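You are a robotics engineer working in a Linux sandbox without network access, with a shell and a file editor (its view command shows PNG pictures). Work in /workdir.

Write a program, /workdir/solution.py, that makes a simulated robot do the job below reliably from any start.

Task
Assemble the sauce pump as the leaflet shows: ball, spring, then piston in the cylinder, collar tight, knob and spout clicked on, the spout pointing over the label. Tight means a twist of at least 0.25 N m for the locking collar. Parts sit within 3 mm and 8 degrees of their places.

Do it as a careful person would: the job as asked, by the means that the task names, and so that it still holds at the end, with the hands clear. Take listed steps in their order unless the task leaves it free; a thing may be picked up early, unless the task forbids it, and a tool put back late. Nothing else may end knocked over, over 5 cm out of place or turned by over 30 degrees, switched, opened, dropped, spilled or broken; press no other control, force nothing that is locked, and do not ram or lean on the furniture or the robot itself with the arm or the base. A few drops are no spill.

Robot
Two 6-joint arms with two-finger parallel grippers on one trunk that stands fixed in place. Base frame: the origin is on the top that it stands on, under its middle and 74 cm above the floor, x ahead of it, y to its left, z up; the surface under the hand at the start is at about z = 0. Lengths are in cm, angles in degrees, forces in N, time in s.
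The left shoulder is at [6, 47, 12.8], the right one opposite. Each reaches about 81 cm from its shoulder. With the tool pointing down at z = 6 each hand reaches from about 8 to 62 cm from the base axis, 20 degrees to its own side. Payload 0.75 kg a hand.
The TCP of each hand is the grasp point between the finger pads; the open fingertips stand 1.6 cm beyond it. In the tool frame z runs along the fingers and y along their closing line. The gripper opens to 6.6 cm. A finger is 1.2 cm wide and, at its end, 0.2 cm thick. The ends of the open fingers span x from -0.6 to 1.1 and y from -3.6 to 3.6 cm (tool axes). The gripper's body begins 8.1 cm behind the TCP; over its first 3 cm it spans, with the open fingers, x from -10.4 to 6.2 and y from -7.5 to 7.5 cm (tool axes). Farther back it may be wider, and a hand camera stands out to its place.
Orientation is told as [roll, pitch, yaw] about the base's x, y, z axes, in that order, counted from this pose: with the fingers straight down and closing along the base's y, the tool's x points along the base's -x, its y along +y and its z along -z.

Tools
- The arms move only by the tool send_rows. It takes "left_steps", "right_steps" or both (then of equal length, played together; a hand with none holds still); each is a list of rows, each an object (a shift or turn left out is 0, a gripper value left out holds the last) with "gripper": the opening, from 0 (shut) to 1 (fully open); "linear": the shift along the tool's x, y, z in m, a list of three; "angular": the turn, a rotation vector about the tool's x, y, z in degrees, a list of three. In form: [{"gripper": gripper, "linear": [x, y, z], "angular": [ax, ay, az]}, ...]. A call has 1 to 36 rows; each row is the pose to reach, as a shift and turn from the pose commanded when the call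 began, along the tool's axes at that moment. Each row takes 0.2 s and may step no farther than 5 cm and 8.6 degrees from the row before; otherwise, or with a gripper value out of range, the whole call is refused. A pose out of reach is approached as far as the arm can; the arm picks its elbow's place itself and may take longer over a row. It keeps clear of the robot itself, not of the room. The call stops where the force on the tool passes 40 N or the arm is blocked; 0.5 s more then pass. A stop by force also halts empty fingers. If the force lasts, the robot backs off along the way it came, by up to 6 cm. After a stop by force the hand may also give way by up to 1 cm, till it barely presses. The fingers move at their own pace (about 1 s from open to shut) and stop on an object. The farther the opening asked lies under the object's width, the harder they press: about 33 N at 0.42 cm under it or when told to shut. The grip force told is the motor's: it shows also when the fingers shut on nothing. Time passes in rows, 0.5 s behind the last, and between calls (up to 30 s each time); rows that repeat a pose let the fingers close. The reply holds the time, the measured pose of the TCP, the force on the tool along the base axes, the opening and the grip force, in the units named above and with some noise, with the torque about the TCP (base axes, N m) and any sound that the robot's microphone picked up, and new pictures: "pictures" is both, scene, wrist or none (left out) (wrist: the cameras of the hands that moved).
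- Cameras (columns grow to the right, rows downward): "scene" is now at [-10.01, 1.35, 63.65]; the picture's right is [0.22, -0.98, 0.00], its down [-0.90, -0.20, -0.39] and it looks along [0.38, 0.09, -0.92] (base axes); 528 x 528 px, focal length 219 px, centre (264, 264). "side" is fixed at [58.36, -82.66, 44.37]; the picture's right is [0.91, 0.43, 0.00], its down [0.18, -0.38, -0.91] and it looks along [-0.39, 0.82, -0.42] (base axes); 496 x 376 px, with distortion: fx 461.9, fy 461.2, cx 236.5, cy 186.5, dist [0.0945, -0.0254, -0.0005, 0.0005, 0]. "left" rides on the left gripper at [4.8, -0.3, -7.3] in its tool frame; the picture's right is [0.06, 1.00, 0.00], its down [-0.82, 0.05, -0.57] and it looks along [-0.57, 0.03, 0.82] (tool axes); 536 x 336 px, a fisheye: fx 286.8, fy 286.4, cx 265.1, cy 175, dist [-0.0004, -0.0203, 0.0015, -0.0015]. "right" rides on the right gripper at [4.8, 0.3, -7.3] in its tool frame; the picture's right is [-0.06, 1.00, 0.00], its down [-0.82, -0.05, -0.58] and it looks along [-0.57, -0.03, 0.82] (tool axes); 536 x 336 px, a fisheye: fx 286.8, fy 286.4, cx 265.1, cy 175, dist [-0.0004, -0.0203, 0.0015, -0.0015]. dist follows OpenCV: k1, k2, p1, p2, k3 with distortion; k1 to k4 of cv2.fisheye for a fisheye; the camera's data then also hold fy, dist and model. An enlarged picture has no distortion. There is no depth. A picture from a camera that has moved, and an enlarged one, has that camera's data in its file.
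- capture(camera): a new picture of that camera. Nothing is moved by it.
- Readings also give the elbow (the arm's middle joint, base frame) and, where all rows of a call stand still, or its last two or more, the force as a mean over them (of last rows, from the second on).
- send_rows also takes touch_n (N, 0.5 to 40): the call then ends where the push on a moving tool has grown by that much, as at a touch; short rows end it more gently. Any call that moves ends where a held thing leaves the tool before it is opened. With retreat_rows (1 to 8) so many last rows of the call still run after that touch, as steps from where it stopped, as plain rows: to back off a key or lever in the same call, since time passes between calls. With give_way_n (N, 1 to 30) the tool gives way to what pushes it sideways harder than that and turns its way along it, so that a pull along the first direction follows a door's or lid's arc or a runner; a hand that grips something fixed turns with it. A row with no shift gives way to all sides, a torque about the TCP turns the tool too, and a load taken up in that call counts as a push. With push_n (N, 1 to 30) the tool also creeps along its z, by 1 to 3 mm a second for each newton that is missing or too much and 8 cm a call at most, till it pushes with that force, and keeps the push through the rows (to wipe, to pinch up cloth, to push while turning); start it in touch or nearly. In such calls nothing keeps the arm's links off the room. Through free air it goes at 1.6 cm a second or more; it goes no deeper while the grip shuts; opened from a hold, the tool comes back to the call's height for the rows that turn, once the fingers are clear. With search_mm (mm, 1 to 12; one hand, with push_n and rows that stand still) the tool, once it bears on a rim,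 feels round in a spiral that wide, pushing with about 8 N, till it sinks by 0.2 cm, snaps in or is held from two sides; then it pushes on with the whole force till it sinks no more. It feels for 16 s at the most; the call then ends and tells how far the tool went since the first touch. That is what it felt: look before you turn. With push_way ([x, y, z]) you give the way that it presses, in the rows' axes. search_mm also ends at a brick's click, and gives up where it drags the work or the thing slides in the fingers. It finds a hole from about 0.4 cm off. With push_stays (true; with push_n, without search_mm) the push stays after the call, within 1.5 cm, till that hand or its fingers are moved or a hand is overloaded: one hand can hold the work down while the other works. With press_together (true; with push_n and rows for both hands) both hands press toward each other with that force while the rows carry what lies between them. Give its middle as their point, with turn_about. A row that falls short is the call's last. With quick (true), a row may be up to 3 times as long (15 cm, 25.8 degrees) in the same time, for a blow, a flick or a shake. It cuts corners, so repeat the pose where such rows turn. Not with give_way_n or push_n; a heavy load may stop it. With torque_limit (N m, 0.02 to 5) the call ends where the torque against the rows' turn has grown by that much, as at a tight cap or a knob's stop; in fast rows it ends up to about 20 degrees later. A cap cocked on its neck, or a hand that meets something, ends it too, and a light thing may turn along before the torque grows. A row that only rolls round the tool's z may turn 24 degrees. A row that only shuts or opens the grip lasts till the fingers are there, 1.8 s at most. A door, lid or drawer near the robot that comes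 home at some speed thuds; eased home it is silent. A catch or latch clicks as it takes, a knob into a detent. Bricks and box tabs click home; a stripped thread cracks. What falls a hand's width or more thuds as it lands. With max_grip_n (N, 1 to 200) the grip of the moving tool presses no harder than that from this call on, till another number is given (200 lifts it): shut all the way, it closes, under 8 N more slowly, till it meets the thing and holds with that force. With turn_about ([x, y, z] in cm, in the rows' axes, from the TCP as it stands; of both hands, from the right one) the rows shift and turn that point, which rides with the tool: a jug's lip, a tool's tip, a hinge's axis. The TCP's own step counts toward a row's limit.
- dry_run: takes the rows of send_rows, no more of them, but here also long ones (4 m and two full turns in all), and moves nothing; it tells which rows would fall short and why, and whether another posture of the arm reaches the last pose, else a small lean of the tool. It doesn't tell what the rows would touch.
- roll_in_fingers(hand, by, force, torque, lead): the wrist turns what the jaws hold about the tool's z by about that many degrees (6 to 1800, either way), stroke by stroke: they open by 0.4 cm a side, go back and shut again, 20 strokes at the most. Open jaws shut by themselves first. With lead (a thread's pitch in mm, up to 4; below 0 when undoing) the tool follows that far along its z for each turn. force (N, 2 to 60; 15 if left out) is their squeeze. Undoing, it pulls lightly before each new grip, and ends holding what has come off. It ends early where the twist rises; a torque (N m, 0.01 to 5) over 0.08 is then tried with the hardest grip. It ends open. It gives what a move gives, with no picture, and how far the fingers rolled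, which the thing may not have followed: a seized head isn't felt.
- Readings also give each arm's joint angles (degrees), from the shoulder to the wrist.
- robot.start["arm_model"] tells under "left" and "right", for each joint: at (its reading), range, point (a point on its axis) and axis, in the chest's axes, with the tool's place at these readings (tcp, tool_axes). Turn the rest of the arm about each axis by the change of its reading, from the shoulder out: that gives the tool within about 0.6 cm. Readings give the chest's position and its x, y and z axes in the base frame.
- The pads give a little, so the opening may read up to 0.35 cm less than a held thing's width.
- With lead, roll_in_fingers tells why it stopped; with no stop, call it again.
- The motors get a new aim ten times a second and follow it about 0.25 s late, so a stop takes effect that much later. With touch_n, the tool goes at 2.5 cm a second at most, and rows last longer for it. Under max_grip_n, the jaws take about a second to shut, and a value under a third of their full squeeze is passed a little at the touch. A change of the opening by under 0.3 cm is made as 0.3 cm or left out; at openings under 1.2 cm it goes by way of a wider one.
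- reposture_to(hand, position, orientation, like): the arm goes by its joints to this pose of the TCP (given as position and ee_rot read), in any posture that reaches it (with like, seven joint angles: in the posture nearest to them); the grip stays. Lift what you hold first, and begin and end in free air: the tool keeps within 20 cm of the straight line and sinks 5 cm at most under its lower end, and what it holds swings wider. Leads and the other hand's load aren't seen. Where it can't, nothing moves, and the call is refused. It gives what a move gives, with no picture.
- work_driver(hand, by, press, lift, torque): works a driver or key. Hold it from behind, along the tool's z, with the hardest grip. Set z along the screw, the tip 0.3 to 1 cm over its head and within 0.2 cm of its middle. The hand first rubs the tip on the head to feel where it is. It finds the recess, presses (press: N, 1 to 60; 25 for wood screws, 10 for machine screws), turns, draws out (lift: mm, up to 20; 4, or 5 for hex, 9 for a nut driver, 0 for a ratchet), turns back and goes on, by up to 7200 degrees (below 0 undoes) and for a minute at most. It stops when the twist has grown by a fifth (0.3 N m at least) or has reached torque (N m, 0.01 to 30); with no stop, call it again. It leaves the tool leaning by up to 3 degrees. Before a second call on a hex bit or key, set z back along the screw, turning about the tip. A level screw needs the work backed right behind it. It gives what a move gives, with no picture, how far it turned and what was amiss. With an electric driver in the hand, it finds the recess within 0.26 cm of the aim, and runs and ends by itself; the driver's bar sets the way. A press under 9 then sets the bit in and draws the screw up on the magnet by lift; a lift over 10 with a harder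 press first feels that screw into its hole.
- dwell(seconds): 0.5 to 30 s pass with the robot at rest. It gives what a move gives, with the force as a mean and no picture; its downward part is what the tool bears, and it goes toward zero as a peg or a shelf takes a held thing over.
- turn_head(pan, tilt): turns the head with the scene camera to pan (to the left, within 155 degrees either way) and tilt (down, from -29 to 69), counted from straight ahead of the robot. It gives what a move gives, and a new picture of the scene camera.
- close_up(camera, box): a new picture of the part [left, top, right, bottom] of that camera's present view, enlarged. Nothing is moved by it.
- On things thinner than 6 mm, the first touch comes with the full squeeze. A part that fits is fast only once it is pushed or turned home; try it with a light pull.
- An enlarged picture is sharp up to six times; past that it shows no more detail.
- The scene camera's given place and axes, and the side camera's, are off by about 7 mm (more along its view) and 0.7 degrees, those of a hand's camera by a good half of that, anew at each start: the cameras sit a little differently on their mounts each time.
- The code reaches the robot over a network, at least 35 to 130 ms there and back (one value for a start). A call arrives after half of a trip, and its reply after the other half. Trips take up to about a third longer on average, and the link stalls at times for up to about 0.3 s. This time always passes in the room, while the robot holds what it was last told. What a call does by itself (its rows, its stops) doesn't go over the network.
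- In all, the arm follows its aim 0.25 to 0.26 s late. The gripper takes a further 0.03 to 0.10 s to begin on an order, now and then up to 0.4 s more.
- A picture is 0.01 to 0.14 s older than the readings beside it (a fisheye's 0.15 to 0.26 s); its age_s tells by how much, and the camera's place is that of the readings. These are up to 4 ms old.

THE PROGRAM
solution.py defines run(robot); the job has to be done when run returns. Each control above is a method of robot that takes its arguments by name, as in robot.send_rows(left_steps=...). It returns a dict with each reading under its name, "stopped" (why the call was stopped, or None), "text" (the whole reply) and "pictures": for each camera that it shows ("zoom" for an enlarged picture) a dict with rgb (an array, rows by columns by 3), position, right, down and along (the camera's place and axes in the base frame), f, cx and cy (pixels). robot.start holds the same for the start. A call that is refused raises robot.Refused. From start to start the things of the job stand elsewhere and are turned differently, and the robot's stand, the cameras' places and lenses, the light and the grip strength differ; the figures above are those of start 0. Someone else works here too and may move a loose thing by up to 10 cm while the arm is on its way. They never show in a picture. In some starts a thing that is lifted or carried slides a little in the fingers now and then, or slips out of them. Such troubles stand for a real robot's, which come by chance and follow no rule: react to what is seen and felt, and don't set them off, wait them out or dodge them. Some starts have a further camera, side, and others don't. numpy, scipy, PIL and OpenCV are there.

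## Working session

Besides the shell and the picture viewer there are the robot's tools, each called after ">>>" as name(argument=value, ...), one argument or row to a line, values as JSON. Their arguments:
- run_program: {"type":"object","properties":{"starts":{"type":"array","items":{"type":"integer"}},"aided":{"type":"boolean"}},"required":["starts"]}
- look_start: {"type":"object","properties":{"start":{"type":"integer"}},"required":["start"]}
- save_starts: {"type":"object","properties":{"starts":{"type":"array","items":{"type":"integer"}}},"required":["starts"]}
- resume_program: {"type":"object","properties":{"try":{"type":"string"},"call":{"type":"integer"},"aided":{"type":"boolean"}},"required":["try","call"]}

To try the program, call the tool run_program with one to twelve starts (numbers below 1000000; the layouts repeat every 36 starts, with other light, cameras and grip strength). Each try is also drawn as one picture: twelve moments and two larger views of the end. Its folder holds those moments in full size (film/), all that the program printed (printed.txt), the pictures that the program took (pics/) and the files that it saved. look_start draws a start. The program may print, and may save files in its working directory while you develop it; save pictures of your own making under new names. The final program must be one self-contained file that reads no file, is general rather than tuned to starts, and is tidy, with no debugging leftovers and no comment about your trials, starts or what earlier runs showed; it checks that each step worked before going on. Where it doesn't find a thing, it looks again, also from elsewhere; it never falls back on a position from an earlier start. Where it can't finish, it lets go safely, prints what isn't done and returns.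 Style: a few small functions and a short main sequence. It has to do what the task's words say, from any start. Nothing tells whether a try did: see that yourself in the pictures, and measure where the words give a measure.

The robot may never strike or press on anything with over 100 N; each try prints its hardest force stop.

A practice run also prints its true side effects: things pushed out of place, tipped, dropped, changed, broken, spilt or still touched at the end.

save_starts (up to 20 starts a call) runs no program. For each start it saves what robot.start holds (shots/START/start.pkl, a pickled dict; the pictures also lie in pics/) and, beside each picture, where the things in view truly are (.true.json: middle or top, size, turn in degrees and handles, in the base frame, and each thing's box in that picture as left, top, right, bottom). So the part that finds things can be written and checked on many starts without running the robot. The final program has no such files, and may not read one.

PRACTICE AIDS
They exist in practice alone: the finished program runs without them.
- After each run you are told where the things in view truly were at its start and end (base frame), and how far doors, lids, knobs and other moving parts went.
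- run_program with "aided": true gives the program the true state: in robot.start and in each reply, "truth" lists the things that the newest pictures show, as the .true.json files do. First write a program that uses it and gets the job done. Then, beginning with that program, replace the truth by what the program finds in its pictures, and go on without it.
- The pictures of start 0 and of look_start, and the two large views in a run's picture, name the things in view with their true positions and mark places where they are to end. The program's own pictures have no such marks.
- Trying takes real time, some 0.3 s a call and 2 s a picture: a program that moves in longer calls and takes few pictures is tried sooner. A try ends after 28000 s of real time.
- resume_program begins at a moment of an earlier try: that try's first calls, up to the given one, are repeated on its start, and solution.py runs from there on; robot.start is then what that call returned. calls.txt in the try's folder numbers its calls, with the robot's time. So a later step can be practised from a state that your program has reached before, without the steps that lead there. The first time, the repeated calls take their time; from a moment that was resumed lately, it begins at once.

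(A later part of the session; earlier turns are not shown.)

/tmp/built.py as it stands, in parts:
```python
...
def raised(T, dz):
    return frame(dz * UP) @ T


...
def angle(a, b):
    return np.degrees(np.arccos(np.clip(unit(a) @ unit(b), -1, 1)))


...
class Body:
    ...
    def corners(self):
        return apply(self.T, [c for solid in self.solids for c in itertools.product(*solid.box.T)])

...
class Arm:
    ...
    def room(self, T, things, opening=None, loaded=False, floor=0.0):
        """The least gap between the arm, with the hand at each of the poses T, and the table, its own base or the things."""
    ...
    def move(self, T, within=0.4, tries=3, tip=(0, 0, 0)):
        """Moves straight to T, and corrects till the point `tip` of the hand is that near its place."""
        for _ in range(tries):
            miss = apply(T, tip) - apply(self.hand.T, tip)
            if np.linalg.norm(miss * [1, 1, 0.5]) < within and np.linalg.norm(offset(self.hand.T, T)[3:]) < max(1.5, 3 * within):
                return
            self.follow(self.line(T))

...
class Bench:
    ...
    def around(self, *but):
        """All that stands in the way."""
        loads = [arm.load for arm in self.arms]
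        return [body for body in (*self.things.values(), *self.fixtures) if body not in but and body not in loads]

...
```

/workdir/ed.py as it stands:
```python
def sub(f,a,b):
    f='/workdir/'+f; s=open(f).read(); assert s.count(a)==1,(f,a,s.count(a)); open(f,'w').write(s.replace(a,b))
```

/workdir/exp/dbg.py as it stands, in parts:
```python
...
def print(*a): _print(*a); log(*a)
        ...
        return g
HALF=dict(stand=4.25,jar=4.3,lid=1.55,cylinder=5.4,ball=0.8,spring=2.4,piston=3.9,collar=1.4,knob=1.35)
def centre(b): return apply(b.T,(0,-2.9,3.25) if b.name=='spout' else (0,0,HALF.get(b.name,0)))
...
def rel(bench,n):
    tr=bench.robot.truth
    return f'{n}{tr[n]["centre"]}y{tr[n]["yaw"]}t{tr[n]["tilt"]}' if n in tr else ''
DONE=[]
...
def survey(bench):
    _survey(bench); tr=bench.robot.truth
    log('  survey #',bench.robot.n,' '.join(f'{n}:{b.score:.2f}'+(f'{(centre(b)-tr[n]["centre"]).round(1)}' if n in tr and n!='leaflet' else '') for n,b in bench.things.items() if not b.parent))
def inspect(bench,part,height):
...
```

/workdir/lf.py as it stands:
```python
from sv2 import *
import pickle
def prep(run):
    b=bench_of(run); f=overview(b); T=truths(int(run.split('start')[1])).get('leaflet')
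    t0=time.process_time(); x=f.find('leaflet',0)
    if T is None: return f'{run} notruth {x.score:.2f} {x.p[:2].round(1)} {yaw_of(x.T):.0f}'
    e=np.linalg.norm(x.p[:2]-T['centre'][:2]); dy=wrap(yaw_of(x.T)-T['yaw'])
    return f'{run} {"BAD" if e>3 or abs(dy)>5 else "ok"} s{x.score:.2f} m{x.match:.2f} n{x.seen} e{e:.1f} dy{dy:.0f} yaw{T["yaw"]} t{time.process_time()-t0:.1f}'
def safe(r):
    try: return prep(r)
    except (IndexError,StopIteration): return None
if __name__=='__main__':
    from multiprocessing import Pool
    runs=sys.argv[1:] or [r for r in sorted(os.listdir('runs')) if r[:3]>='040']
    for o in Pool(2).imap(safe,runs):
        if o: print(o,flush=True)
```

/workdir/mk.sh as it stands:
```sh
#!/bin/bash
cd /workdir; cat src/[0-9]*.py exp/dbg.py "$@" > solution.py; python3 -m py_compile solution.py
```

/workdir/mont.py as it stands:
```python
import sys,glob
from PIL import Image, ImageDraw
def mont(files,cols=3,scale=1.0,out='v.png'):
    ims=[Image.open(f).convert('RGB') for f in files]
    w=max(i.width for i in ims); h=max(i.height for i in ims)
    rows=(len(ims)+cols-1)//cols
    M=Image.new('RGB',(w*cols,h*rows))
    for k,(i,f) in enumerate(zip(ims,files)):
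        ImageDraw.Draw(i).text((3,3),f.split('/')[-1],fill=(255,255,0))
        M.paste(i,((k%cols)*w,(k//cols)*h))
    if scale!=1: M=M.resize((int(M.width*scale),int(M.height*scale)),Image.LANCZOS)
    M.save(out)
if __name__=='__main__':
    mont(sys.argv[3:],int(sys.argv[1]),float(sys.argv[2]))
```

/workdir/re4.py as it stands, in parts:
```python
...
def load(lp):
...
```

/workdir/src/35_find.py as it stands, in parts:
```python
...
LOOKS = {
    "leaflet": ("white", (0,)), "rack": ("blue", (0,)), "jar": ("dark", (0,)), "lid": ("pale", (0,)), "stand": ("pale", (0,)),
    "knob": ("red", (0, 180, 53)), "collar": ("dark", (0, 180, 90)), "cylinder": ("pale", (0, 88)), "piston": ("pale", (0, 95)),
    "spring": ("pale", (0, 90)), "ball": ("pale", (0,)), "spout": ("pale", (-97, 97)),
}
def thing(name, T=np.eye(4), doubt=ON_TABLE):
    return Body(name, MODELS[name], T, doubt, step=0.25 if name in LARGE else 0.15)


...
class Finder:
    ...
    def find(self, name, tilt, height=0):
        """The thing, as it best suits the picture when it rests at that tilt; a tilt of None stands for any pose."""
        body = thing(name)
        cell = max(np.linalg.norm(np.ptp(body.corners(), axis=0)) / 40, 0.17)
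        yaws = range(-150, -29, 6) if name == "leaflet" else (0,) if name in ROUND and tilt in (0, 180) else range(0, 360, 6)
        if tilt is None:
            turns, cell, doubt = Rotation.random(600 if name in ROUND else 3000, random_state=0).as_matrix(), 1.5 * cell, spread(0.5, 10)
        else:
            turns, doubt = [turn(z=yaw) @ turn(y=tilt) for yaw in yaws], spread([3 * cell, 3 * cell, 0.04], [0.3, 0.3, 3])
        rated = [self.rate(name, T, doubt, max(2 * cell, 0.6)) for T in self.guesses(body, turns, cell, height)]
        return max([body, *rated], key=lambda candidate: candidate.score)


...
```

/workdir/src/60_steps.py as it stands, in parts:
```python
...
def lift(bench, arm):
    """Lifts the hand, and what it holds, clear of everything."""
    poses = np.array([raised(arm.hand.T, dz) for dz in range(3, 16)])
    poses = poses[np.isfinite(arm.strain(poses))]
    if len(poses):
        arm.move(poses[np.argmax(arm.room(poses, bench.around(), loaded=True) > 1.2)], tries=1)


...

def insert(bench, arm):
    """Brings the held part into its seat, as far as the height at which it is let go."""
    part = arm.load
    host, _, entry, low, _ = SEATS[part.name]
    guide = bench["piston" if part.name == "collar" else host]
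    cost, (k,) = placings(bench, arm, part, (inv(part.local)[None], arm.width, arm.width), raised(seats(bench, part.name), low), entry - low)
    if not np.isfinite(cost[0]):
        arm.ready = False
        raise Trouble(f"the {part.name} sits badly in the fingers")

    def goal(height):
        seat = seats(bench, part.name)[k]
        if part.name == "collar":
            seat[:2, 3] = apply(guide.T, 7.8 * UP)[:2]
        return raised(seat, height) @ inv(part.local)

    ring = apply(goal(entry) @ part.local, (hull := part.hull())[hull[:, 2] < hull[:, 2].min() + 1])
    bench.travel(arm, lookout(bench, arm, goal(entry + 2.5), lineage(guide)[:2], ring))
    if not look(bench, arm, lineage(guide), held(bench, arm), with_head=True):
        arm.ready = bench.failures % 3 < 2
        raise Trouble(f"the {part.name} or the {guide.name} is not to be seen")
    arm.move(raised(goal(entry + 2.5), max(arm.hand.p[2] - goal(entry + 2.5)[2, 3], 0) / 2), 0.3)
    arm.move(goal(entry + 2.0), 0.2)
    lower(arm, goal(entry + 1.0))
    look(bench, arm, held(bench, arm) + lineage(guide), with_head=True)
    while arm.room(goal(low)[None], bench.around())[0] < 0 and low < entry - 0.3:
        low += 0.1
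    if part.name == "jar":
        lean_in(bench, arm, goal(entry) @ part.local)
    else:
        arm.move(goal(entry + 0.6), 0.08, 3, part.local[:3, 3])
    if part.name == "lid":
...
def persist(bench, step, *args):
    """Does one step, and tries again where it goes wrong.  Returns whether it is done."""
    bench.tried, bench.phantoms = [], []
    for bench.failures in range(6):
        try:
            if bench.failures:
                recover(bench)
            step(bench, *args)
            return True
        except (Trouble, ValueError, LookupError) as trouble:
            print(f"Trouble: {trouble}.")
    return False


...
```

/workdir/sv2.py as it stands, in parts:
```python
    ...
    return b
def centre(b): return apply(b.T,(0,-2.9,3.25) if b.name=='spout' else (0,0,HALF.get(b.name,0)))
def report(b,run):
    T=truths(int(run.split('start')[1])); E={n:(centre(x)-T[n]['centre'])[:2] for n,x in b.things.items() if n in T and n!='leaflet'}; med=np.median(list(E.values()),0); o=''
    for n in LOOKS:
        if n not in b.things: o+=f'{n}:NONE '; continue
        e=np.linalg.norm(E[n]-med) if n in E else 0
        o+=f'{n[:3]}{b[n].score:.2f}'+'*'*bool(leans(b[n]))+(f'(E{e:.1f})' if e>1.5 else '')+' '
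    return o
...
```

View /workdir/v.png

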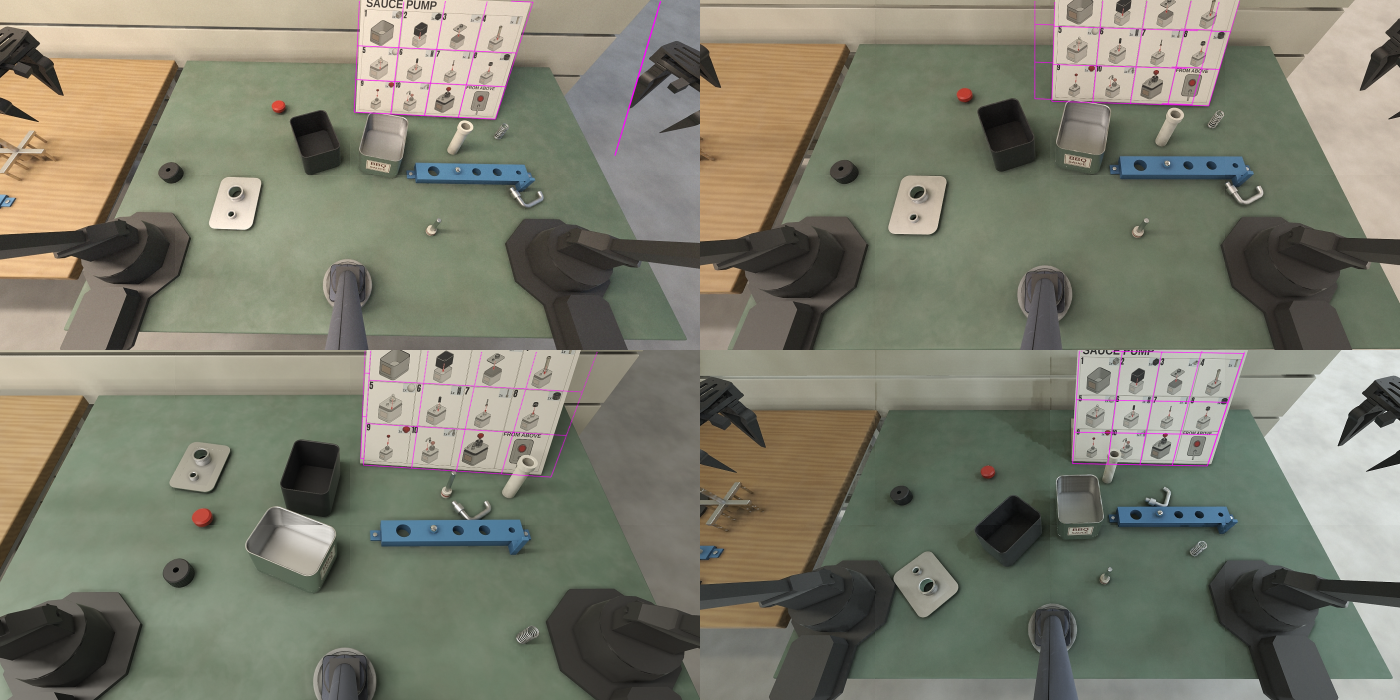

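```bash
cd /workdir && cat > e_.py <<'EOF'
from ed import sub
sub('src/35_find.py','''range(-150, -29, 6) if name''','''range(-123, -56, 3) if name''')
sub('src/35_find.py','''cell = max(np.linalg.norm(np.ptp(body.corners(), axis=0)) / 40, 0.17)''','''cell = np.clip(np.linalg.norm(np.ptp(body.corners(), axis=0)) / 40, 0.17, 0.9)''')
EOF
python e_.py; export OMP_NUM_THREADS=1; python -c "
from dev import *
print({n:round(np.linalg.norm(np.ptp(thing(n).corners(), axis=0)) / 40,2) for n in LOOKS})"; python lf.py > lf2.out; grep -c ok lf2.out; grep -v ok lf2.out; awk '/ok/{print $3,$4,$5,$6,$8,$9}' lf2.out | sort | awk 'NR<5||NR%10==1'; grep -E "start7[13] " lf2.out
```

```text
{'leaflet': np.float64(1.33), 'rack': np.float64(0.88), 'jar': np.float64(0.47), 'lid': np.float64(0.44), 'stand': np.float64(0.5), 'knob': np.float64(0.16), 'collar': np.float64(0.19), 'cylinder': np.float64(0.3), 'piston': np.float64(0.21), 'spring': np.float64(0.13), 'ball': np.float64(0.07), 'spout': np.float64(0.25)}
99
041_start11 BAD s0.36 m0.37 n1098 e3.2 dy-0 yaw-92.0 t2.5
048_start36 BAD s0.42 m0.43 n953 e3.0 dy-0 yaw-92.0 t2.3
052_start78 BAD s0.34 m0.36 n989 e4.6 dy0 yaw-95.0 t2.1
s0.33 m0.34 n1023 e0.7 yaw-84.0 t2.3
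s0.38 m0.39 n1247 e2.2 yaw-99.0 t2.7
s0.39 m0.39 n1047 e1.5 yaw-94.0 t2.4
s0.40 m0.41 n1060 e1.3 yaw-99.0 t2.3
s0.43 m0.44 n1067 e2.1 yaw-88.0 t2.4
s0.46 m0.47 n1066 e2.2 yaw-88.0 t2.4
s0.50 m0.52 n1109 e0.7 yaw-93.0 t2.7
s0.53 m0.57 n943 e0.2 yaw-75.0 t2.2
s0.56 m0.57 n1262 e1.0 yaw-88.0 t2.6
s0.58 m0.60 n1037 e1.1 yaw-94.0 t2.5
s0.61 m0.63 n1029 e0.9 yaw-95.0 t2.3
s0.64 m0.66 n1090 e1.3 yaw-89.0 t2.4
s0.66 m0.68 n1052 e0.8 yaw-89.0 t2.4
051_start71 ok s0.49 m0.52 n1076 e1.2 dy1 yaw-87.0 t2.4
052_start73 ok s0.39 m0.39 n1047 e1.5 dy1 yaw-94.0 t2.4
053_start73 ok s0.42 m0.43 n1064 e0.8 dy1 yaw-94.0 t2.4
```

```bash
cd /workdir && python - <<'EOF'
from ed import sub
sub('sv2.py',"if n in T and n!='leaflet'}","if n in T}")
sub('sv2.py',"(0,0,HALF.get(b.name,0)))","(0,0,HALF.get(b.name,0)))")
sub('exp/dbg.py',"if n in tr and n!='leaflet' else ''","if n in tr else ''")
sub('exp/dbg.py',"HALF=dict(stand","HALF=dict(leaflet=13.2,stand")
EOF
export OMP_NUM_THREADS=1; python sv2.py 041_start11 048_start36 052_start78 051_start71 052_start73 053_start73 044_start17 051_start89 $(awk '/ok/{print $6,$1}' lf2.out | sort -r | head -10 | cut -d' ' -f2)
```

```text
041_start11 15s lea0.36 rac0.71 jar0.55 lid0.39 sta0.46 kno0.75 col0.74 cyl0.47 pis0.57 spr0.74 bal0.55 spo0.66 
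052_start78 18s lea0.34 rac0.70 jar0.38 lid0.58 sta0.27 kno0.77 col0.72 cyl0.48 pis0.72 spr0.56 bal0.50 spo0.51 
048_start36 36s lea0.42(E1.7) rac0.72 jar0.44 lid0.39 sta0.42 kno0.73 col0.73 cyl0.72 pis0.67 spr0.67 bal0.49 spo0.38 
051_start71 34s lea0.49 rac0.88 jar0.49 lid0.77 sta0.34 kno0.74 col0.63 cyl0.71 pis0.65 spr0.59 bal0.56 spo0.44 
052_start73 34s lea0.39 rac0.64 jar0.50 lid0.79 sta0.34 kno0.74 col0.68 cyl0.67 pis0.63 spr0.65 bal0.44 spo0.32 
053_start73 36s lea0.42 rac0.59 jar0.52 lid0.79 sta0.29 kno0.75 col0.67 cyl0.66 pis0.62 spr0.54 bal0.42 spo0.33 
044_start17 34s lea0.50 rac0.77 jar0.42 lid0.77 sta0.44 kno0.75 col0.71 cyl0.70 pis0.66 spr0.53 bal0.42 spo0.43 
051_start89 14s lea0.70 rac0.82 jar0.56 lid0.77 sta0.61 kno0.77 col0.73 cyl0.74 pis0.70 spr0.73 bal0.54 spo0.56 
052_start75 15s lea0.63 rac0.76 jar0.61 lid0.74 sta0.61 kno0.75 col0.71 cyl0.69 pis0.56 spr0.67 bal0.52 spo0.52 
053_start99 14s lea0.43 rac0.77 jar0.62 lid0.68 sta0.49 kno0.70 col0.70 cyl0.72 pis0.71 spr0.72 bal0.61 spo0.57 
045_start34 15s lea0.67 rac0.78 jar0.59 lid0.68 sta0.56 kno0.75 col0.70 cyl0.65 pis0.70 spr0.60 bal0.56 spo0.52 
053_start102 15s lea0.47 rac0.85 jar0.42 lid0.63 sta0.34 kno0.80 col0.68 cyl0.75 pis0.72 spr0.59 bal0.53 spo0.50 
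053_start100 15s lea0.64 rac0.82 jar0.45 lid0.72 sta0.54 kno0.76 col0.73 cyl0.75 pis0.66 spr0.70 bal0.53 spo0.58 
048_start47 15s lea0.43(E1.6) rac0.68 jar0.48 lid0.74 sta0.48 kno0.73 col0.69 cyl0.47 pis0.55 spr0.72 bal0.52 spo0.63 
044_start18 34s lea0.46 rac0.80 jar0.41 lid0.38 sta0.36 kno0.78 col0.62 cyl0.58 pis0.66 spr0.49 bal0.41 spo0.37 
044_start14 35s lea0.38 rac0.74 jar0.49 lid0.55 sta0.41 kno0.74 col0.71 cyl0.72 pis0.58 spr0.55 bal0.43 spo0.36 
052_start79 33s lea0.47 rac0.84 jar0.55 lid0.75 sta0.35 kno0.74 col0.73 cyl0.71 pis0.69 spr0.61 bal0.52 spo0.38 
050_start41 40s lea0.43 rac0.55 jar0.39 lid0.73 sta0.47 kno0.74 col0.66 cyl0.29 pis0.64 spr0.67 bal0.45 spo0.36* 
```

```bash
cd /workdir && awk '/pick spout right seat/{f=1} f' runs/053_start80/log.txt | head -22 | cut -c1-200; python mont.py 3 0.8 runs/053_start80/look05{0,1,2,3,4,5}.jpg
```

```text
  pick spout right seat cost 5.5 w1.06 lean 12 [ 16.  -9. 132. -13.  64. -67.]
    #551 r grip {'max_grip_n': 200} moved[ 0.18 -0.1   0.14 -0.1  -0.4   0.05] z15.84 F[-3.0, 2.2, -0.5] Mz-0.04 w2.8
    #552 r travel.travel rows14 miss[-0.12  0.05 -0.11  0.23  0.3  -0.02] p[ 22.95 -48.33  13.59] F[8.7, -2.1, 3.5] w2.8
    #553 r travel.travel rows10 miss[-0.06 -0.   -0.05 -0.32  0.27 -0.36] p[ 23.   -44.66  13.02] F[8.4, 1.9, 3.8] w2.8
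 look50 #554 close_on r ok hand[-0.57 -0.09 -0.08 -0.    1.09  0.16] spout:0.70/176[-2.01 -0.4  -0.11]t2/2 rack:0.21/110
    #555 r close_on.move rows3 miss[ 0.24  0.07  0.06 -0.42 -0.36 -0.02] p[ 22.79 -45.23   9.97] F[0.4, 1.7, 5.9] w2.8
    #556 r close_on.move rows1 miss[-0.08 -0.02 -0.22 -0.23  0.31  0.03] p[ 22.47 -45.31   9.69] F[9.0, 3.4, 0.1] w2.8
 look51 #557 close_on r ok hand[-0.36 -0.12 -0.09 -0.06  0.61  0.33] spout:0.67/180[-2.27 -0.37 -0.15]t2/2 rack:0.14/54
    #558 r close_on.move rows1 miss[ 0.06  0.13  0.14  0.27 -0.41  0.21] p[ 22.37 -45.37   8.83] F[0.8, 2.0, 5.9] w2.8
    #559 r close_on.move rows1 miss[ 0.05  0.03 -0.07 -0.12  0.07  0.2 ] p[ 22.36 -45.47   8.62] F[-0.8, 2.0, 4.5] w2.8
    #560 r close_on.move rows1 miss[-0.01 -0.   -0.09  0.09  0.1  -0.13] p[ 22.27 -45.67   7.82] F[0.6, 1.5, 5.9] w2.8
    #561 r close_on.move rows1 miss[-0.11 -0.01 -0.01  0.1   0.07 -0.13] p[ 22.15 -45.78   7.4 ] F[0.0, 2.1, 6.7] w2.8
    #562 r close_on.move rows1 miss[ 0.01 -0.09 -0.04 -0.28  0.05 -0.03] p[ 22.26 -45.91   7.09] F[2.6, 0.1, 7.2] w2.8
    #563 r close_on.move rows1 miss[-0.02 -0.11 -0.09 -0.19  0.15 -0.05] p[ 22.23 -45.94   7.04] F[9.5, 1.7, 1.0] w2.8
    #564 r grip {'max_grip_n': 200} moved[-0.02  0.04  0.03  0.1  -0.1  -0.08] z7.07 F[7.9, 3.1, 0.3] Mz-0.02 w0.98
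    #565 r lift.move rows3 miss[-0.05  0.01 -0.13  0.09 -0.11 -0.13] p[ 22.17 -45.88   9.94] F[0.6, 0.1, -8.8] w0.98
    #566 r travel.travel rows14 miss[ 0.26 -0.17  0.16 -0.37 -0.2   0.06] p[ 19.69 -41.03  12.98] F[6.8, 2.5, 4.5] w0.98
    #567 r travel.travel rows14 miss[-0.14  0.02 -0.02  0.07 -0.44  0.2 ] p[ 20.88 -36.51  16.23] F[-6.9, -3.0, -4.5] w0.98
    #568 r travel.travel rows14 miss[-0.09 -0.13 -0.05 -0.23  0.41 -0.41] p[ 24.2  -31.23  18.91] F[-6.0, -6.0, -4.8] w0.98
    #569 r travel.travel rows14 miss[ 0.16  0.18  0.11  0.09 -0.    0.02] p[ 27.03 -24.31  20.46] F[-5.2, -6.3, -6.0] w0.98
    #570 r travel.travel rows14 miss[ 0.23 -0.    0.   -0.48 -0.29 -0.03] p[ 28.55 -17.03  20.31] F[-6.3, -8.9, -4.9] w0.98
    #571 r travel.travel rows14 miss[ 0.38  0.13  0.06  0.22 -0.18 -0.08] p[ 22.35 -13.99  19.94] F[6.7, 10.0, 1.0] w0.98
```

View /workdir/v.png

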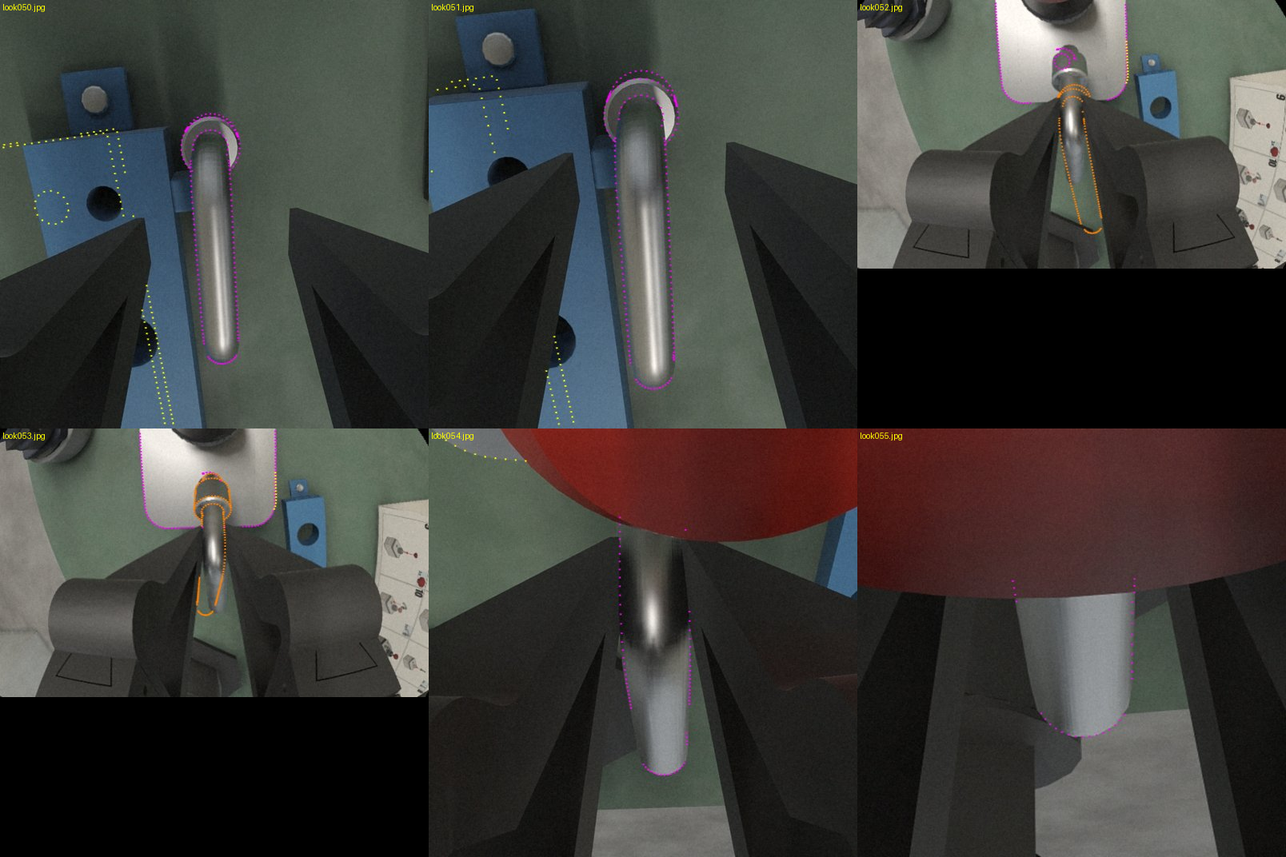

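```bash
cd /workdir && cat > e_.py <<'EOF'
from ed import sub
sub('src/60_steps.py','''        arm.move(poses[np.argmax(arm.room(poses, bench.around(), loaded=True) > 1.2)], tries=1)
''','''        room = np.minimum(arm.room(poses, bench.around(), loaded=True), 2.5)
        arm.move(poses[np.argmax(room - 0.05 * poses[:, 2, 3])], tries=1)
''')
sub('src/60_steps.py','''def insert(bench, arm):
    """Brings the held part into its seat, as far as the height at which it is let go."""
    part = arm.load
''','''def insert(bench, arm, again=True):
    """Brings the held part into its seat, as far as the height at which it is let go.  If it has turned in the fingers, it plans again."""
    part, gripped = arm.load, arm.load.local
''')
sub('src/60_steps.py','''is not to be seen")
    arm.move(raised(goal(entry + 2.5)''','''is not to be seen")
    if again and angle(gripped[:3, 2], part.local[:3, 2]) > 9:
        return insert(bench, arm, False)
    arm.move(raised(goal(entry + 2.5)''')
sub('src/60_steps.py','for bench.failures in range(6):','for bench.failures in range(8):')
EOF
python e_.py; grep -n "def nudge_all" -A8 src/20_fit.py; ./mk.sh
```

```text
133:def nudge_all(free, d):
134-    for k, node in reversed(list(enumerate(free))):
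135-        node.T = nudged(node.T, d[6 * k:6 * k + 6])
136-
137-
138-def motion(view, body, others, free, step=None):
139-    """The body's edge pixels and normals, the pixels per cm, and how these pixels move with a nudge of the
140-    free bodies and with a slight distortion of the model."""
141-    P, uv, normal = view.trace(body, others, step)
```

>>> run_program(
  starts=[116,109,103,104,105,106,107,108,110,111,112,113],
  aided=true,
)

```text
start 116: the program ran to its end; ended at 988 s after 591 calls; force stops 0; side effects: none; picture: runs/054_start116/film.png
truly, at the start (base frame, cm): sauce pump stand middle [18.6, -9.7, 4.3], turned -7.0 degrees; sauce jar middle [29.8, 7.0, 4.3], turned -101.0 degrees; pump lid middle [16.6, 25.2, 1.6], turned -111.0 degrees; pump cylinder middle [49.9, -0.3, 5.4], turned 135.0 degrees; valve ball middle [28.5, -28.0, 2.8], turned -90.0 degrees; pump spring middle [35.0, -42.6, 2.4], turned -121.0 degrees; pump piston middle [45.6, -14.0, 3.9], turned -130.0 degrees; locking collar middle [53.1, 21.5, 1.4], turned -87.0 degrees; plunger knob middle [29.1, 19.4, 1.4], turned -171.0 degrees; pump spout middle [24.5, -43.0, 4.3], turned 178.0 degrees; leaflet middle [51.5, -40.7, 13.3], turned -88.0 degrees
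truly, at the end (base frame, cm): sauce pump stand middle [18.6, -9.7, 4.3], turned -7.0 degrees; sauce jar middle [18.7, -9.8, 5.7], turned -8.0 degrees; pump lid middle [18.7, -9.8, 10.9], turned -9.0 degrees; pump cylinder middle [19.0, -8.1, 8.2], turned -175.0 degrees; valve ball middle [19.0, -8.1, 4.0], turned -106.0 degrees; pump spring middle [19.0, -8.1, 7.6], turned -108.0 degrees; pump piston middle [18.9, -8.0, 13.9], turned -40.0 degrees; locking collar middle [19.0, -8.1, 12.8], turned -137.0 degrees; plunger knob middle [18.8, -8.0, 18.1], turned -177.0 degrees; pump spout middle [17.7, -16.3, 13.5], turned -8.0 degrees; leaflet middle [51.5, -40.7, 13.3], turned -88.0 degrees; tined rotor middle [31.0, 85.5, 6.1], turned -90.0 degrees
The pump is assembled.

start 109: the program ran to its end; ended at 1132 s after 677 calls; force stops 0; side effects: none; picture: runs/054_start109/film.png
truly, at the start (base frame, cm): sauce pump stand middle [28.9, -4.5, 4.3], turned -5.0 degrees; sauce jar middle [14.0, 6.9, 4.3], turned -174.0 degrees; pump lid middle [8.8, 25.3, 1.6], turned 26.0 degrees; pump cylinder middle [15.7, -18.3, 5.4], turned -136.0 degrees; valve ball middle [23.5, -28.0, 2.8], turned -90.0 degrees; pump spring middle [10.9, -10.2, 2.4], turned -13.0 degrees; pump piston middle [33.1, -28.2, 3.9], turned -160.0 degrees; locking collar middle [26.5, 47.0, 1.4], turned 162.0 degrees; plunger knob middle [25.5, 33.8, 1.4], turned 25.0 degrees; pump spout middle [11.7, -27.5, 0.9], turned -134.0 degrees; leaflet middle [47.8, -20.3, 13.3], turned -94.0 degrees
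truly, at the end (base frame, cm): sauce pump stand middle [28.9, -4.5, 4.3], turned -5.0 degrees; sauce jar middle [29.0, -4.5, 5.7], turned 174.0 degrees; pump lid middle [29.1, -4.5, 10.9], turned -6.0 degrees; pump cylinder middle [29.3, -2.6, 8.2], turned 174.0 degrees; valve ball middle [29.3, -2.6, 4.0], turned -104.0 degrees; pump spring middle [29.3, -2.6, 7.6], turned -118.0 degrees; pump piston middle [29.3, -2.7, 13.9], turned -121.0 degrees; locking collar middle [29.3, -2.7, 12.8], turned -61.0 degrees; plunger knob middle [29.2, -2.8, 18.1], turned -82.0 degrees; pump spout middle [28.5, -10.9, 13.5], turned -5.0 degrees; tined rotor middle [26.0, 85.5, 6.1], turned -90.0 degrees
Trouble: the jar is not where it was.
The pump is assembled.

start 103: the program ran to its end; ended at 1075 s after 660 calls; force stops 0; side effects: none; picture: runs/054_start103/film.png
truly, at the start (base frame, cm): sauce pump stand middle [16.6, -6.6, 4.3], turned 108.0 degrees; sauce jar middle [24.6, 13.0, 4.3], turned 127.0 degrees; pump lid middle [19.7, 33.3, 1.6], turned -159.0 degrees; pump cylinder middle [26.6, -53.4, 5.4], turned 1.0 degrees; valve ball middle [28.5, -28.0, 2.8], turned -90.0 degrees; pump spring middle [37.9, -25.0, 2.4], turned 12.0 degrees; pump piston middle [21.4, -21.4, 3.9], turned -93.0 degrees; locking collar middle [55.2, 16.0, 1.4], turned -24.0 degrees; plunger knob middle [46.9, 37.2, 1.4], turned -114.0 degrees; pump spout middle [36.8, -40.2, 0.9], turned -55.0 degrees; leaflet middle [55.7, -19.9, 13.3], turned -83.0 degrees
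truly, at the end (base frame, cm): sauce pump stand middle [22.4, -5.4, 4.3], turned 113.0 degrees; sauce jar middle [22.3, -5.4, 5.7], turned 111.0 degrees; pump lid middle [22.2, -5.4, 10.9], turned 110.0 degrees; pump cylinder middle [20.5, -6.1, 8.2], turned -178.0 degrees; valve ball middle [20.5, -6.1, 4.0], turned -84.0 degrees; pump spring middle [20.4, -6.1, 7.6], turned 24.0 degrees; pump piston middle [20.6, -6.1, 13.9], turned -44.0 degrees; locking collar middle [20.5, -6.1, 12.8], turned -104.0 degrees; plunger knob middle [20.6, -6.1, 18.1], turned 118.0 degrees; pump spout middle [28.3, -3.1, 13.5], turned 111.0 degrees; tined rotor middle [31.0, 85.5, 6.1], turned -90.0 degrees
The pump is assembled.

start 104: the program ran to its end; ended at 1033 s after 621 calls; force stops 0; side effects: none; picture: runs/054_start104/film.png
truly, at the start (base frame, cm): sauce pump stand middle [22.5, -7.0, 4.3], turned 17.0 degrees; sauce jar middle [39.6, 11.1, 4.3], turned 84.0 degrees; pump lid middle [22.6, 11.9, 1.6], turned -152.0 degrees; pump cylinder middle [38.2, -46.3, 5.4], turned -31.0 degrees; valve ball middle [28.5, -28.0, 2.8], turned -90.0 degrees; pump spring middle [33.4, 0.4, 2.4], turned -150.0 degrees; pump piston middle [12.0, -9.8, 3.9], turned -18.0 degrees; locking collar middle [30.6, 33.2, 1.4], turned -81.0 degrees; plunger knob middle [37.9, 45.8, 1.4], turned 36.0 degrees; pump spout middle [35.6, -29.2, 0.9], turned -151.0 degrees; leaflet middle [57.9, -22.3, 13.3], turned -93.0 degrees
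truly, at the end (base frame, cm): sauce pump stand middle [22.4, -6.9, 4.3], turned 15.0 degrees; sauce jar middle [22.5, -7.0, 5.7], turned 13.0 degrees; pump lid middle [22.5, -7.0, 10.9], turned 12.0 degrees; pump cylinder middle [22.2, -5.3, 8.2], turned 74.0 degrees; valve ball middle [22.2, -5.3, 4.0], turned -62.0 degrees; pump spring middle [22.2, -5.3, 7.6], turned 168.0 degrees; pump piston middle [22.1, -5.3, 13.9], turned -110.0 degrees; locking collar middle [22.1, -5.3, 12.8], turned 145.0 degrees; plunger knob middle [22.0, -5.3, 18.1], turned -114.0 degrees; pump spout middle [23.8, -13.4, 13.5], turned 12.0 degrees; tined rotor middle [31.0, 85.5, 6.1], turned -90.0 degrees
The pump is assembled.

start 105: the program ran to its end; ended at 1151 s after 659 calls; force stops 0; side effects: none; picture: runs/054_start105/film.png
truly, at the start (base frame, cm): sauce pump stand middle [36.2, -12.1, 4.3], turned 66.0 degrees; sauce jar middle [42.0, 15.8, 4.3], turned 13.0 degrees; pump lid middle [14.4, 4.9, 1.6], turned -18.0 degrees; pump cylinder middle [20.9, -35.5, 5.4], turned -74.0 degrees; valve ball middle [28.5, -28.0, 2.8], turned -90.0 degrees; pump spring middle [18.7, -6.4, 2.4], turned 44.0 degrees; pump piston middle [24.9, -42.5, 3.9], turned -45.0 degrees; locking collar middle [20.5, 40.5, 1.4], turned -23.0 degrees; plunger knob middle [56.6, 19.4, 1.4], turned -146.0 degrees; pump spout middle [35.6, -32.7, 0.9], turned -148.0 degrees; leaflet middle [58.3, -26.5, 13.3], turned -84.0 degrees
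truly, at the end (base frame, cm): sauce pump stand middle [36.2, -12.0, 4.3], turned 65.0 degrees; sauce jar middle [36.3, -12.0, 5.7], turned 64.0 degrees; pump lid middle [36.3, -12.0, 10.9], turned 63.0 degrees; pump cylinder middle [34.7, -11.1, 8.2], turned -94.0 degrees; valve ball middle [34.7, -11.1, 4.0], turned -143.0 degrees; pump spring middle [34.7, -11.2, 7.6], turned -68.0 degrees; pump piston middle [34.7, -11.1, 13.9], turned -57.0 degrees; locking collar middle [34.7, -11.2, 12.8], turned 135.0 degrees; plunger knob middle [34.7, -11.1, 18.1], turned 128.0 degrees; pump spout middle [42.1, -14.9, 13.5], turned 64.0 degrees; tined rotor middle [31.0, 85.5, 6.1], turned -90.0 degrees
Trouble: the piston is not where it was.
The pump is assembled.

start 106: the program ran to its end; ended at 972 s after 585 calls; force stops 0; side effects: none; picture: runs/054_start106/film.png
truly, at the start (base frame, cm): sauce pump stand middle [23.0, 2.2, 4.3], turned -86.0 degrees; sauce jar middle [42.8, 6.0, 4.3], turned 78.0 degrees; pump lid middle [29.4, 33.9, 1.6], turned 103.0 degrees; pump cylinder middle [12.8, -30.8, 5.4], turned 60.0 degrees; valve ball middle [28.5, -23.0, 2.8], turned -90.0 degrees; pump spring middle [24.2, -27.9, 2.4], turned -55.0 degrees; pump piston middle [36.6, -31.4, 3.9], turned -125.0 degrees; locking collar middle [36.5, 19.1, 1.4], turned 28.0 degrees; plunger knob middle [42.7, 33.3, 1.4], turned -105.0 degrees; pump spout middle [38.3, -22.1, 0.9], turned 93.0 degrees; leaflet middle [61.1, -24.0, 13.3], turned -89.0 degrees
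truly, at the end (base frame, cm): sauce pump stand middle [23.0, 2.2, 4.3], turned -86.0 degrees; sauce jar middle [22.9, 2.2, 5.7], turned 92.0 degrees; pump lid middle [22.8, 2.2, 10.9], turned -90.0 degrees; pump cylinder middle [24.6, 2.2, 8.2], turned -15.0 degrees; valve ball middle [24.6, 2.2, 4.0], turned -60.0 degrees; pump spring middle [24.5, 2.1, 7.6], turned 19.0 degrees; pump piston middle [24.6, 2.1, 13.9], turned -34.0 degrees; locking collar middle [24.6, 2.2, 12.8], turned -44.0 degrees; plunger knob middle [24.7, 2.2, 18.1], turned 154.0 degrees; pump spout middle [16.3, 2.1, 13.5], turned -88.0 degrees; tined rotor middle [31.0, 90.5, 6.1], turned -90.0 degrees
The pump is assembled.

start 107: the program ran to its end; ended at 1206 s after 724 calls; force stops 1, the hardest at 52 N; side effects: none; picture: runs/054_start107/film.png
truly, at the start (base frame, cm): sauce pump stand middle [42.2, 8.6, 4.3], turned 87.0 degrees; sauce jar middle [20.6, 10.3, 4.3], turned 72.0 degrees; pump lid middle [23.2, 39.1, 1.6], turned -109.0 degrees; pump cylinder middle [34.9, -38.4, 5.4], turned 164.0 degrees; valve ball middle [28.5, -28.0, 2.8], turned -90.0 degrees; pump spring middle [12.4, -16.0, 2.4], turned 159.0 degrees; pump piston middle [9.5, -22.7, 3.9], turned 94.0 degrees; locking collar middle [54.4, 30.1, 1.4], turned -85.0 degrees; plunger knob middle [27.0, 25.6, 1.4], turned -64.0 degrees; pump spout middle [32.2, -45.6, 0.9], turned 136.0 degrees; leaflet middle [53.6, -36.7, 13.3], turned -87.0 degrees
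truly, at the end (base frame, cm): sauce pump stand middle [39.3, 11.5, 4.3], turned 84.0 degrees; sauce jar middle [39.3, 11.5, 5.7], turned 82.0 degrees; pump lid middle [39.2, 11.5, 10.9], turned 81.0 degrees; pump cylinder middle [37.5, 11.8, 8.2], turned 151.0 degrees; valve ball middle [37.5, 11.8, 4.0], turned -38.0 degrees; pump spring middle [37.5, 11.7, 7.6], turned 37.0 degrees; pump piston middle [37.5, 11.7, 13.9], turned 7.0 degrees; locking collar middle [37.5, 11.8, 12.8], turned -136.0 degrees; plunger knob middle [37.5, 11.8, 18.1], turned -113.0 degrees; pump spout middle [45.7, 10.6, 13.5], turned 84.0 degrees; leaflet middle [53.6, -36.7, 13.3], turned -87.0 degrees
Trouble: the fingers missed the lid.
Trouble: the left arm was stopped: stopped in row 1 (left hand): the force on the tool passed its limit at 52 N (the readings are from after the stop); the commanded pose is now the measured one.
Trouble: the fingers missed the lid.
The pump is assembled.

start 108: the program ran to its end; ended at 1069 s after 646 calls; force stops 0; side effects: none; picture: runs/054_start108/film.png
truly, at the start (base frame, cm): sauce pump stand middle [37.2, -12.0, 4.3], turned -108.0 degrees; sauce jar middle [13.8, 3.4, 4.3], turned -94.0 degrees; pump lid middle [25.9, 42.4, 1.6], turned 153.0 degrees; pump cylinder middle [17.7, -24.4, 5.4], turned 126.0 degrees; valve ball middle [28.5, -28.0, 2.8], turned -90.0 degrees; pump spring middle [24.4, -12.4, 2.4], turned 117.0 degrees; pump piston middle [6.7, -25.3, 3.9], turned -130.0 degrees; locking collar middle [47.6, 21.6, 1.4], turned -48.0 degrees; plunger knob middle [35.1, 3.9, 1.4], turned -126.0 degrees; pump spout middle [39.0, -28.3, 0.9], turned 104.0 degrees; leaflet middle [59.9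, -23.9, 13.3], turned -92.0 degrees
truly, at the end (base frame, cm): sauce pump stand middle [37.2, -12.0, 4.3], turned -109.0 degrees; sauce jar middle [37.3, -12.0, 5.7], turned 70.0 degrees; pump lid middle [37.3, -12.0, 10.9], turned -112.0 degrees; pump cylinder middle [39.0, -12.7, 8.2], turned 71.0 degrees; pump piston middle [39.0, -12.7, 13.9], turned 104.0 degrees; locking collar middle [39.0, -12.7, 12.8], turned 143.0 degrees; plunger knob middle [39.0, -12.8, 18.1], turned -130.0 degrees; pump spout middle [31.2, -9.7, 13.5], turned -110.0 degrees; tined rotor middle [31.0, 85.5, 6.1], turned -90.0 degrees
The pump is assembled.

start 110: the program ran to its end; ended at 1239 s after 764 calls; force stops 0; side effects: none; picture: runs/054_start110/film.png
truly, at the start (base frame, cm): sauce pump stand middle [18.7, -4.7, 4.3], turned -101.0 degrees; sauce jar middle [44.4, 0.7, 4.3], turned -142.0 degrees; pump lid middle [33.6, 20.2, 1.6], turned -153.0 degrees; pump cylinder middle [20.0, -17.0, 5.4], turned -163.0 degrees; valve ball middle [28.5, -28.0, 2.8], turned -90.0 degrees; pump spring middle [19.8, -41.9, 2.4], turned -157.0 degrees; pump piston middle [39.3, -18.2, 3.9], turned 140.0 degrees; locking collar middle [15.9, 8.3, 1.4], turned 117.0 degrees; plunger knob middle [33.3, 43.6, 1.4], turned 7.0 degrees; pump spout middle [35.2, -37.1, 0.9], turned -15.0 degrees; leaflet middle [53.8, -34.0, 13.3], turned -93.0 degrees
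truly, at the end (base frame, cm): sauce pump stand middle [24.7, -4.5, 4.3], turned -102.0 degrees; sauce jar middle [24.7, -4.5, 5.7], turned -104.0 degrees; pump lid middle [24.6, -4.5, 10.9], turned -105.0 degrees; pump cylinder middle [26.4, -4.9, 8.2], turned -175.0 degrees; valve ball middle [26.4, -4.9, 4.0], turned -54.0 degrees; pump spring middle [26.4, -5.0, 7.6], turned 177.0 degrees; pump piston middle [26.4, -5.0, 13.9], turned 175.0 degrees; locking collar middle [26.4, -4.9, 12.8], turned 135.0 degrees; plunger knob middle [26.4, -5.0, 18.1], turned 174.0 degrees; pump spout middle [18.3, -2.9, 13.5], turned -104.0 degrees; tined rotor middle [31.0, 85.5, 6.1], turned -90.0 degrees; leaflet middle [53.8, -34.0, 13.3], turned -93.0 degrees
Trouble: the knob is not where it was.
Trouble: the spout sits badly in the fingers.
The pump is assembled.

start 111: the program ran to its end; ended at 1011 s after 641 calls; force stops 0; side effects: none; picture: runs/054_start111/film.png
truly, at the start (base frame, cm): sauce pump stand middle [27.3, -7.3, 4.3], turned -79.0 degrees; sauce jar middle [27.7, 9.1, 4.3], turned 20.0 degrees; pump lid middle [25.7, 29.2, 1.6], turned -3.0 degrees; pump cylinder middle [43.9, -5.5, 5.4], turned -112.0 degrees; valve ball middle [28.5, -28.0, 2.8], turned -90.0 degrees; pump spring middle [42.0, -26.2, 2.4], turned -15.0 degrees; pump piston middle [43.2, -11.3, 3.9], turned 168.0 degrees; locking collar middle [50.1, 7.0, 1.4], turned 6.0 degrees; plunger knob middle [25.3, 48.7, 1.4], turned 87.0 degrees; pump spout middle [39.6, -18.5, 0.9], turned -80.0 degrees; leaflet middle [58.4, -30.7, 13.3], turned -90.0 degrees
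truly, at the end (base frame, cm): sauce pump stand middle [27.4, -7.3, 4.3], turned -79.0 degrees; sauce jar middle [27.4, -7.3, 5.7], turned -81.0 degrees; pump lid middle [27.4, -7.4, 10.9], turned -82.0 degrees; pump cylinder middle [29.2, -7.2, 8.2], turned -121.0 degrees; valve ball middle [29.2, -7.2, 4.0], turned -75.0 degrees; pump spring middle [29.2, -7.2, 7.6], turned -98.0 degrees; pump piston middle [29.2, -7.0, 13.9], turned 145.0 degrees; locking collar middle [29.2, -7.1, 12.8], turned -88.0 degrees; plunger knob middle [29.2, -6.9, 18.1], turned 128.0 degrees; pump spout middle [21.0, -8.4, 13.5], turned -80.0 degrees; tined rotor middle [31.0, 85.5, 6.1], turned -90.0 degrees; leaflet middle [58.4, -30.7, 13.3], turned -90.0 degrees
The pump is assembled.

start 112: the program ran to its end; ended at 958 s after 620 calls; force stops 0; side effects: none; picture: runs/054_start112/film.png
truly, at the start (base frame, cm): sauce pump stand middle [11.8, -26.0, 4.3], turned 19.0 degrees; sauce jar middle [19.0, -3.3, 4.3], turned -49.0 degrees; pump lid middle [40.8, -3.2, 1.6], turned 96.0 degrees; pump cylinder middle [42.9, -44.6, 5.4], turned 58.0 degrees; valve ball middle [28.5, -28.0, 2.8], turned -90.0 degrees; pump spring middle [42.2, -35.7, 2.4], turned -138.0 degrees; pump piston middle [36.1, -15.5, 3.9], turned -180.0 degrees; locking collar middle [26.6, 11.6, 1.4], turned -163.0 degrees; plunger knob middle [14.3, 20.0, 1.4], turned -99.0 degrees; pump spout middle [25.4, -53.6, 0.9], turned 65.0 degrees; leaflet middle [60.0, -27.3, 13.3], turned -90.0 degrees
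truly, at the end (base frame, cm): sauce pump stand middle [14.8, -26.5, 4.3], turned 18.0 degrees; sauce jar middle [14.8, -26.5, 5.7], turned 18.0 degrees; pump lid middle [14.8, -26.6, 10.9], turned 17.0 degrees; pump cylinder middle [14.2, -24.9, 8.2], turned 179.0 degrees; pump spring middle [14.2, -24.9, 7.6], turned -169.0 degrees; pump piston middle [14.3, -24.9, 13.9], turned -71.0 degrees; locking collar middle [14.3, -24.9, 12.8], turned -175.0 degrees; plunger knob middle [14.3, -24.9, 18.1], turned -94.0 degrees; pump spout middle [16.7, -32.8, 13.5], turned 17.0 degrees; tined rotor middle [31.0, 85.5, 6.1], turned -90.0 degrees
The pump is assembled.

start 113: the program ran to its end; ended at 1012 s after 621 calls; force stops 0; side effects: none; picture: runs/054_start113/film.png
truly, at the start (base frame, cm): sauce pump stand middle [22.0, 4.6, 4.3], turned -167.0 degrees; sauce jar middle [16.7, -21.2, 4.3], turned 157.0 degrees; pump lid middle [27.3, 24.3, 1.6], turned 114.0 degrees; pump cylinder middle [40.1, -22.4, 5.4], turned 5.0 degrees; valve ball middle [28.5, -28.0, 2.8], turned -90.0 degrees; pump spring middle [12.2, -35.4, 2.4], turned -23.0 degrees; pump piston middle [28.3, -7.3, 3.9], turned -35.0 degrees; locking collar middle [6.5, 32.1, 1.4], turned 85.0 degrees; plunger knob middle [34.6, 43.2, 1.4], turned 30.0 degrees; pump spout middle [25.8, -34.4, 1.4], turned 113.0 degrees; leaflet middle [54.1, -24.8, 13.3], turned -88.0 degrees
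truly, at the end (base frame, cm): sauce pump stand middle [22.0, 4.6, 4.3], turned -167.0 degrees; sauce jar middle [21.9, 4.7, 5.7], turned -169.0 degrees; pump lid middle [21.8, 4.8, 10.9], turned -169.0 degrees; pump cylinder middle [22.2, 3.0, 8.2], turned 60.0 degrees; valve ball middle [22.2, 3.0, 4.0], turned -31.0 degrees; pump spring middle [22.2, 2.9, 7.6], turned -117.0 degrees; pump piston middle [22.2, 3.1, 13.9], turned -37.0 degrees; locking collar middle [22.2, 3.0, 12.8], turned 126.0 degrees; plunger knob middle [22.3, 3.2, 18.1], turned -120.0 degrees; pump spout middle [20.5, 11.2, 13.5], turned -168.0 degrees; tined rotor middle [31.0, 85.5, 6.1], turned -90.0 degrees; leaflet middle [54.1, -24.8, 13.3], turned -88.0 degrees
The pump is assembled.
```

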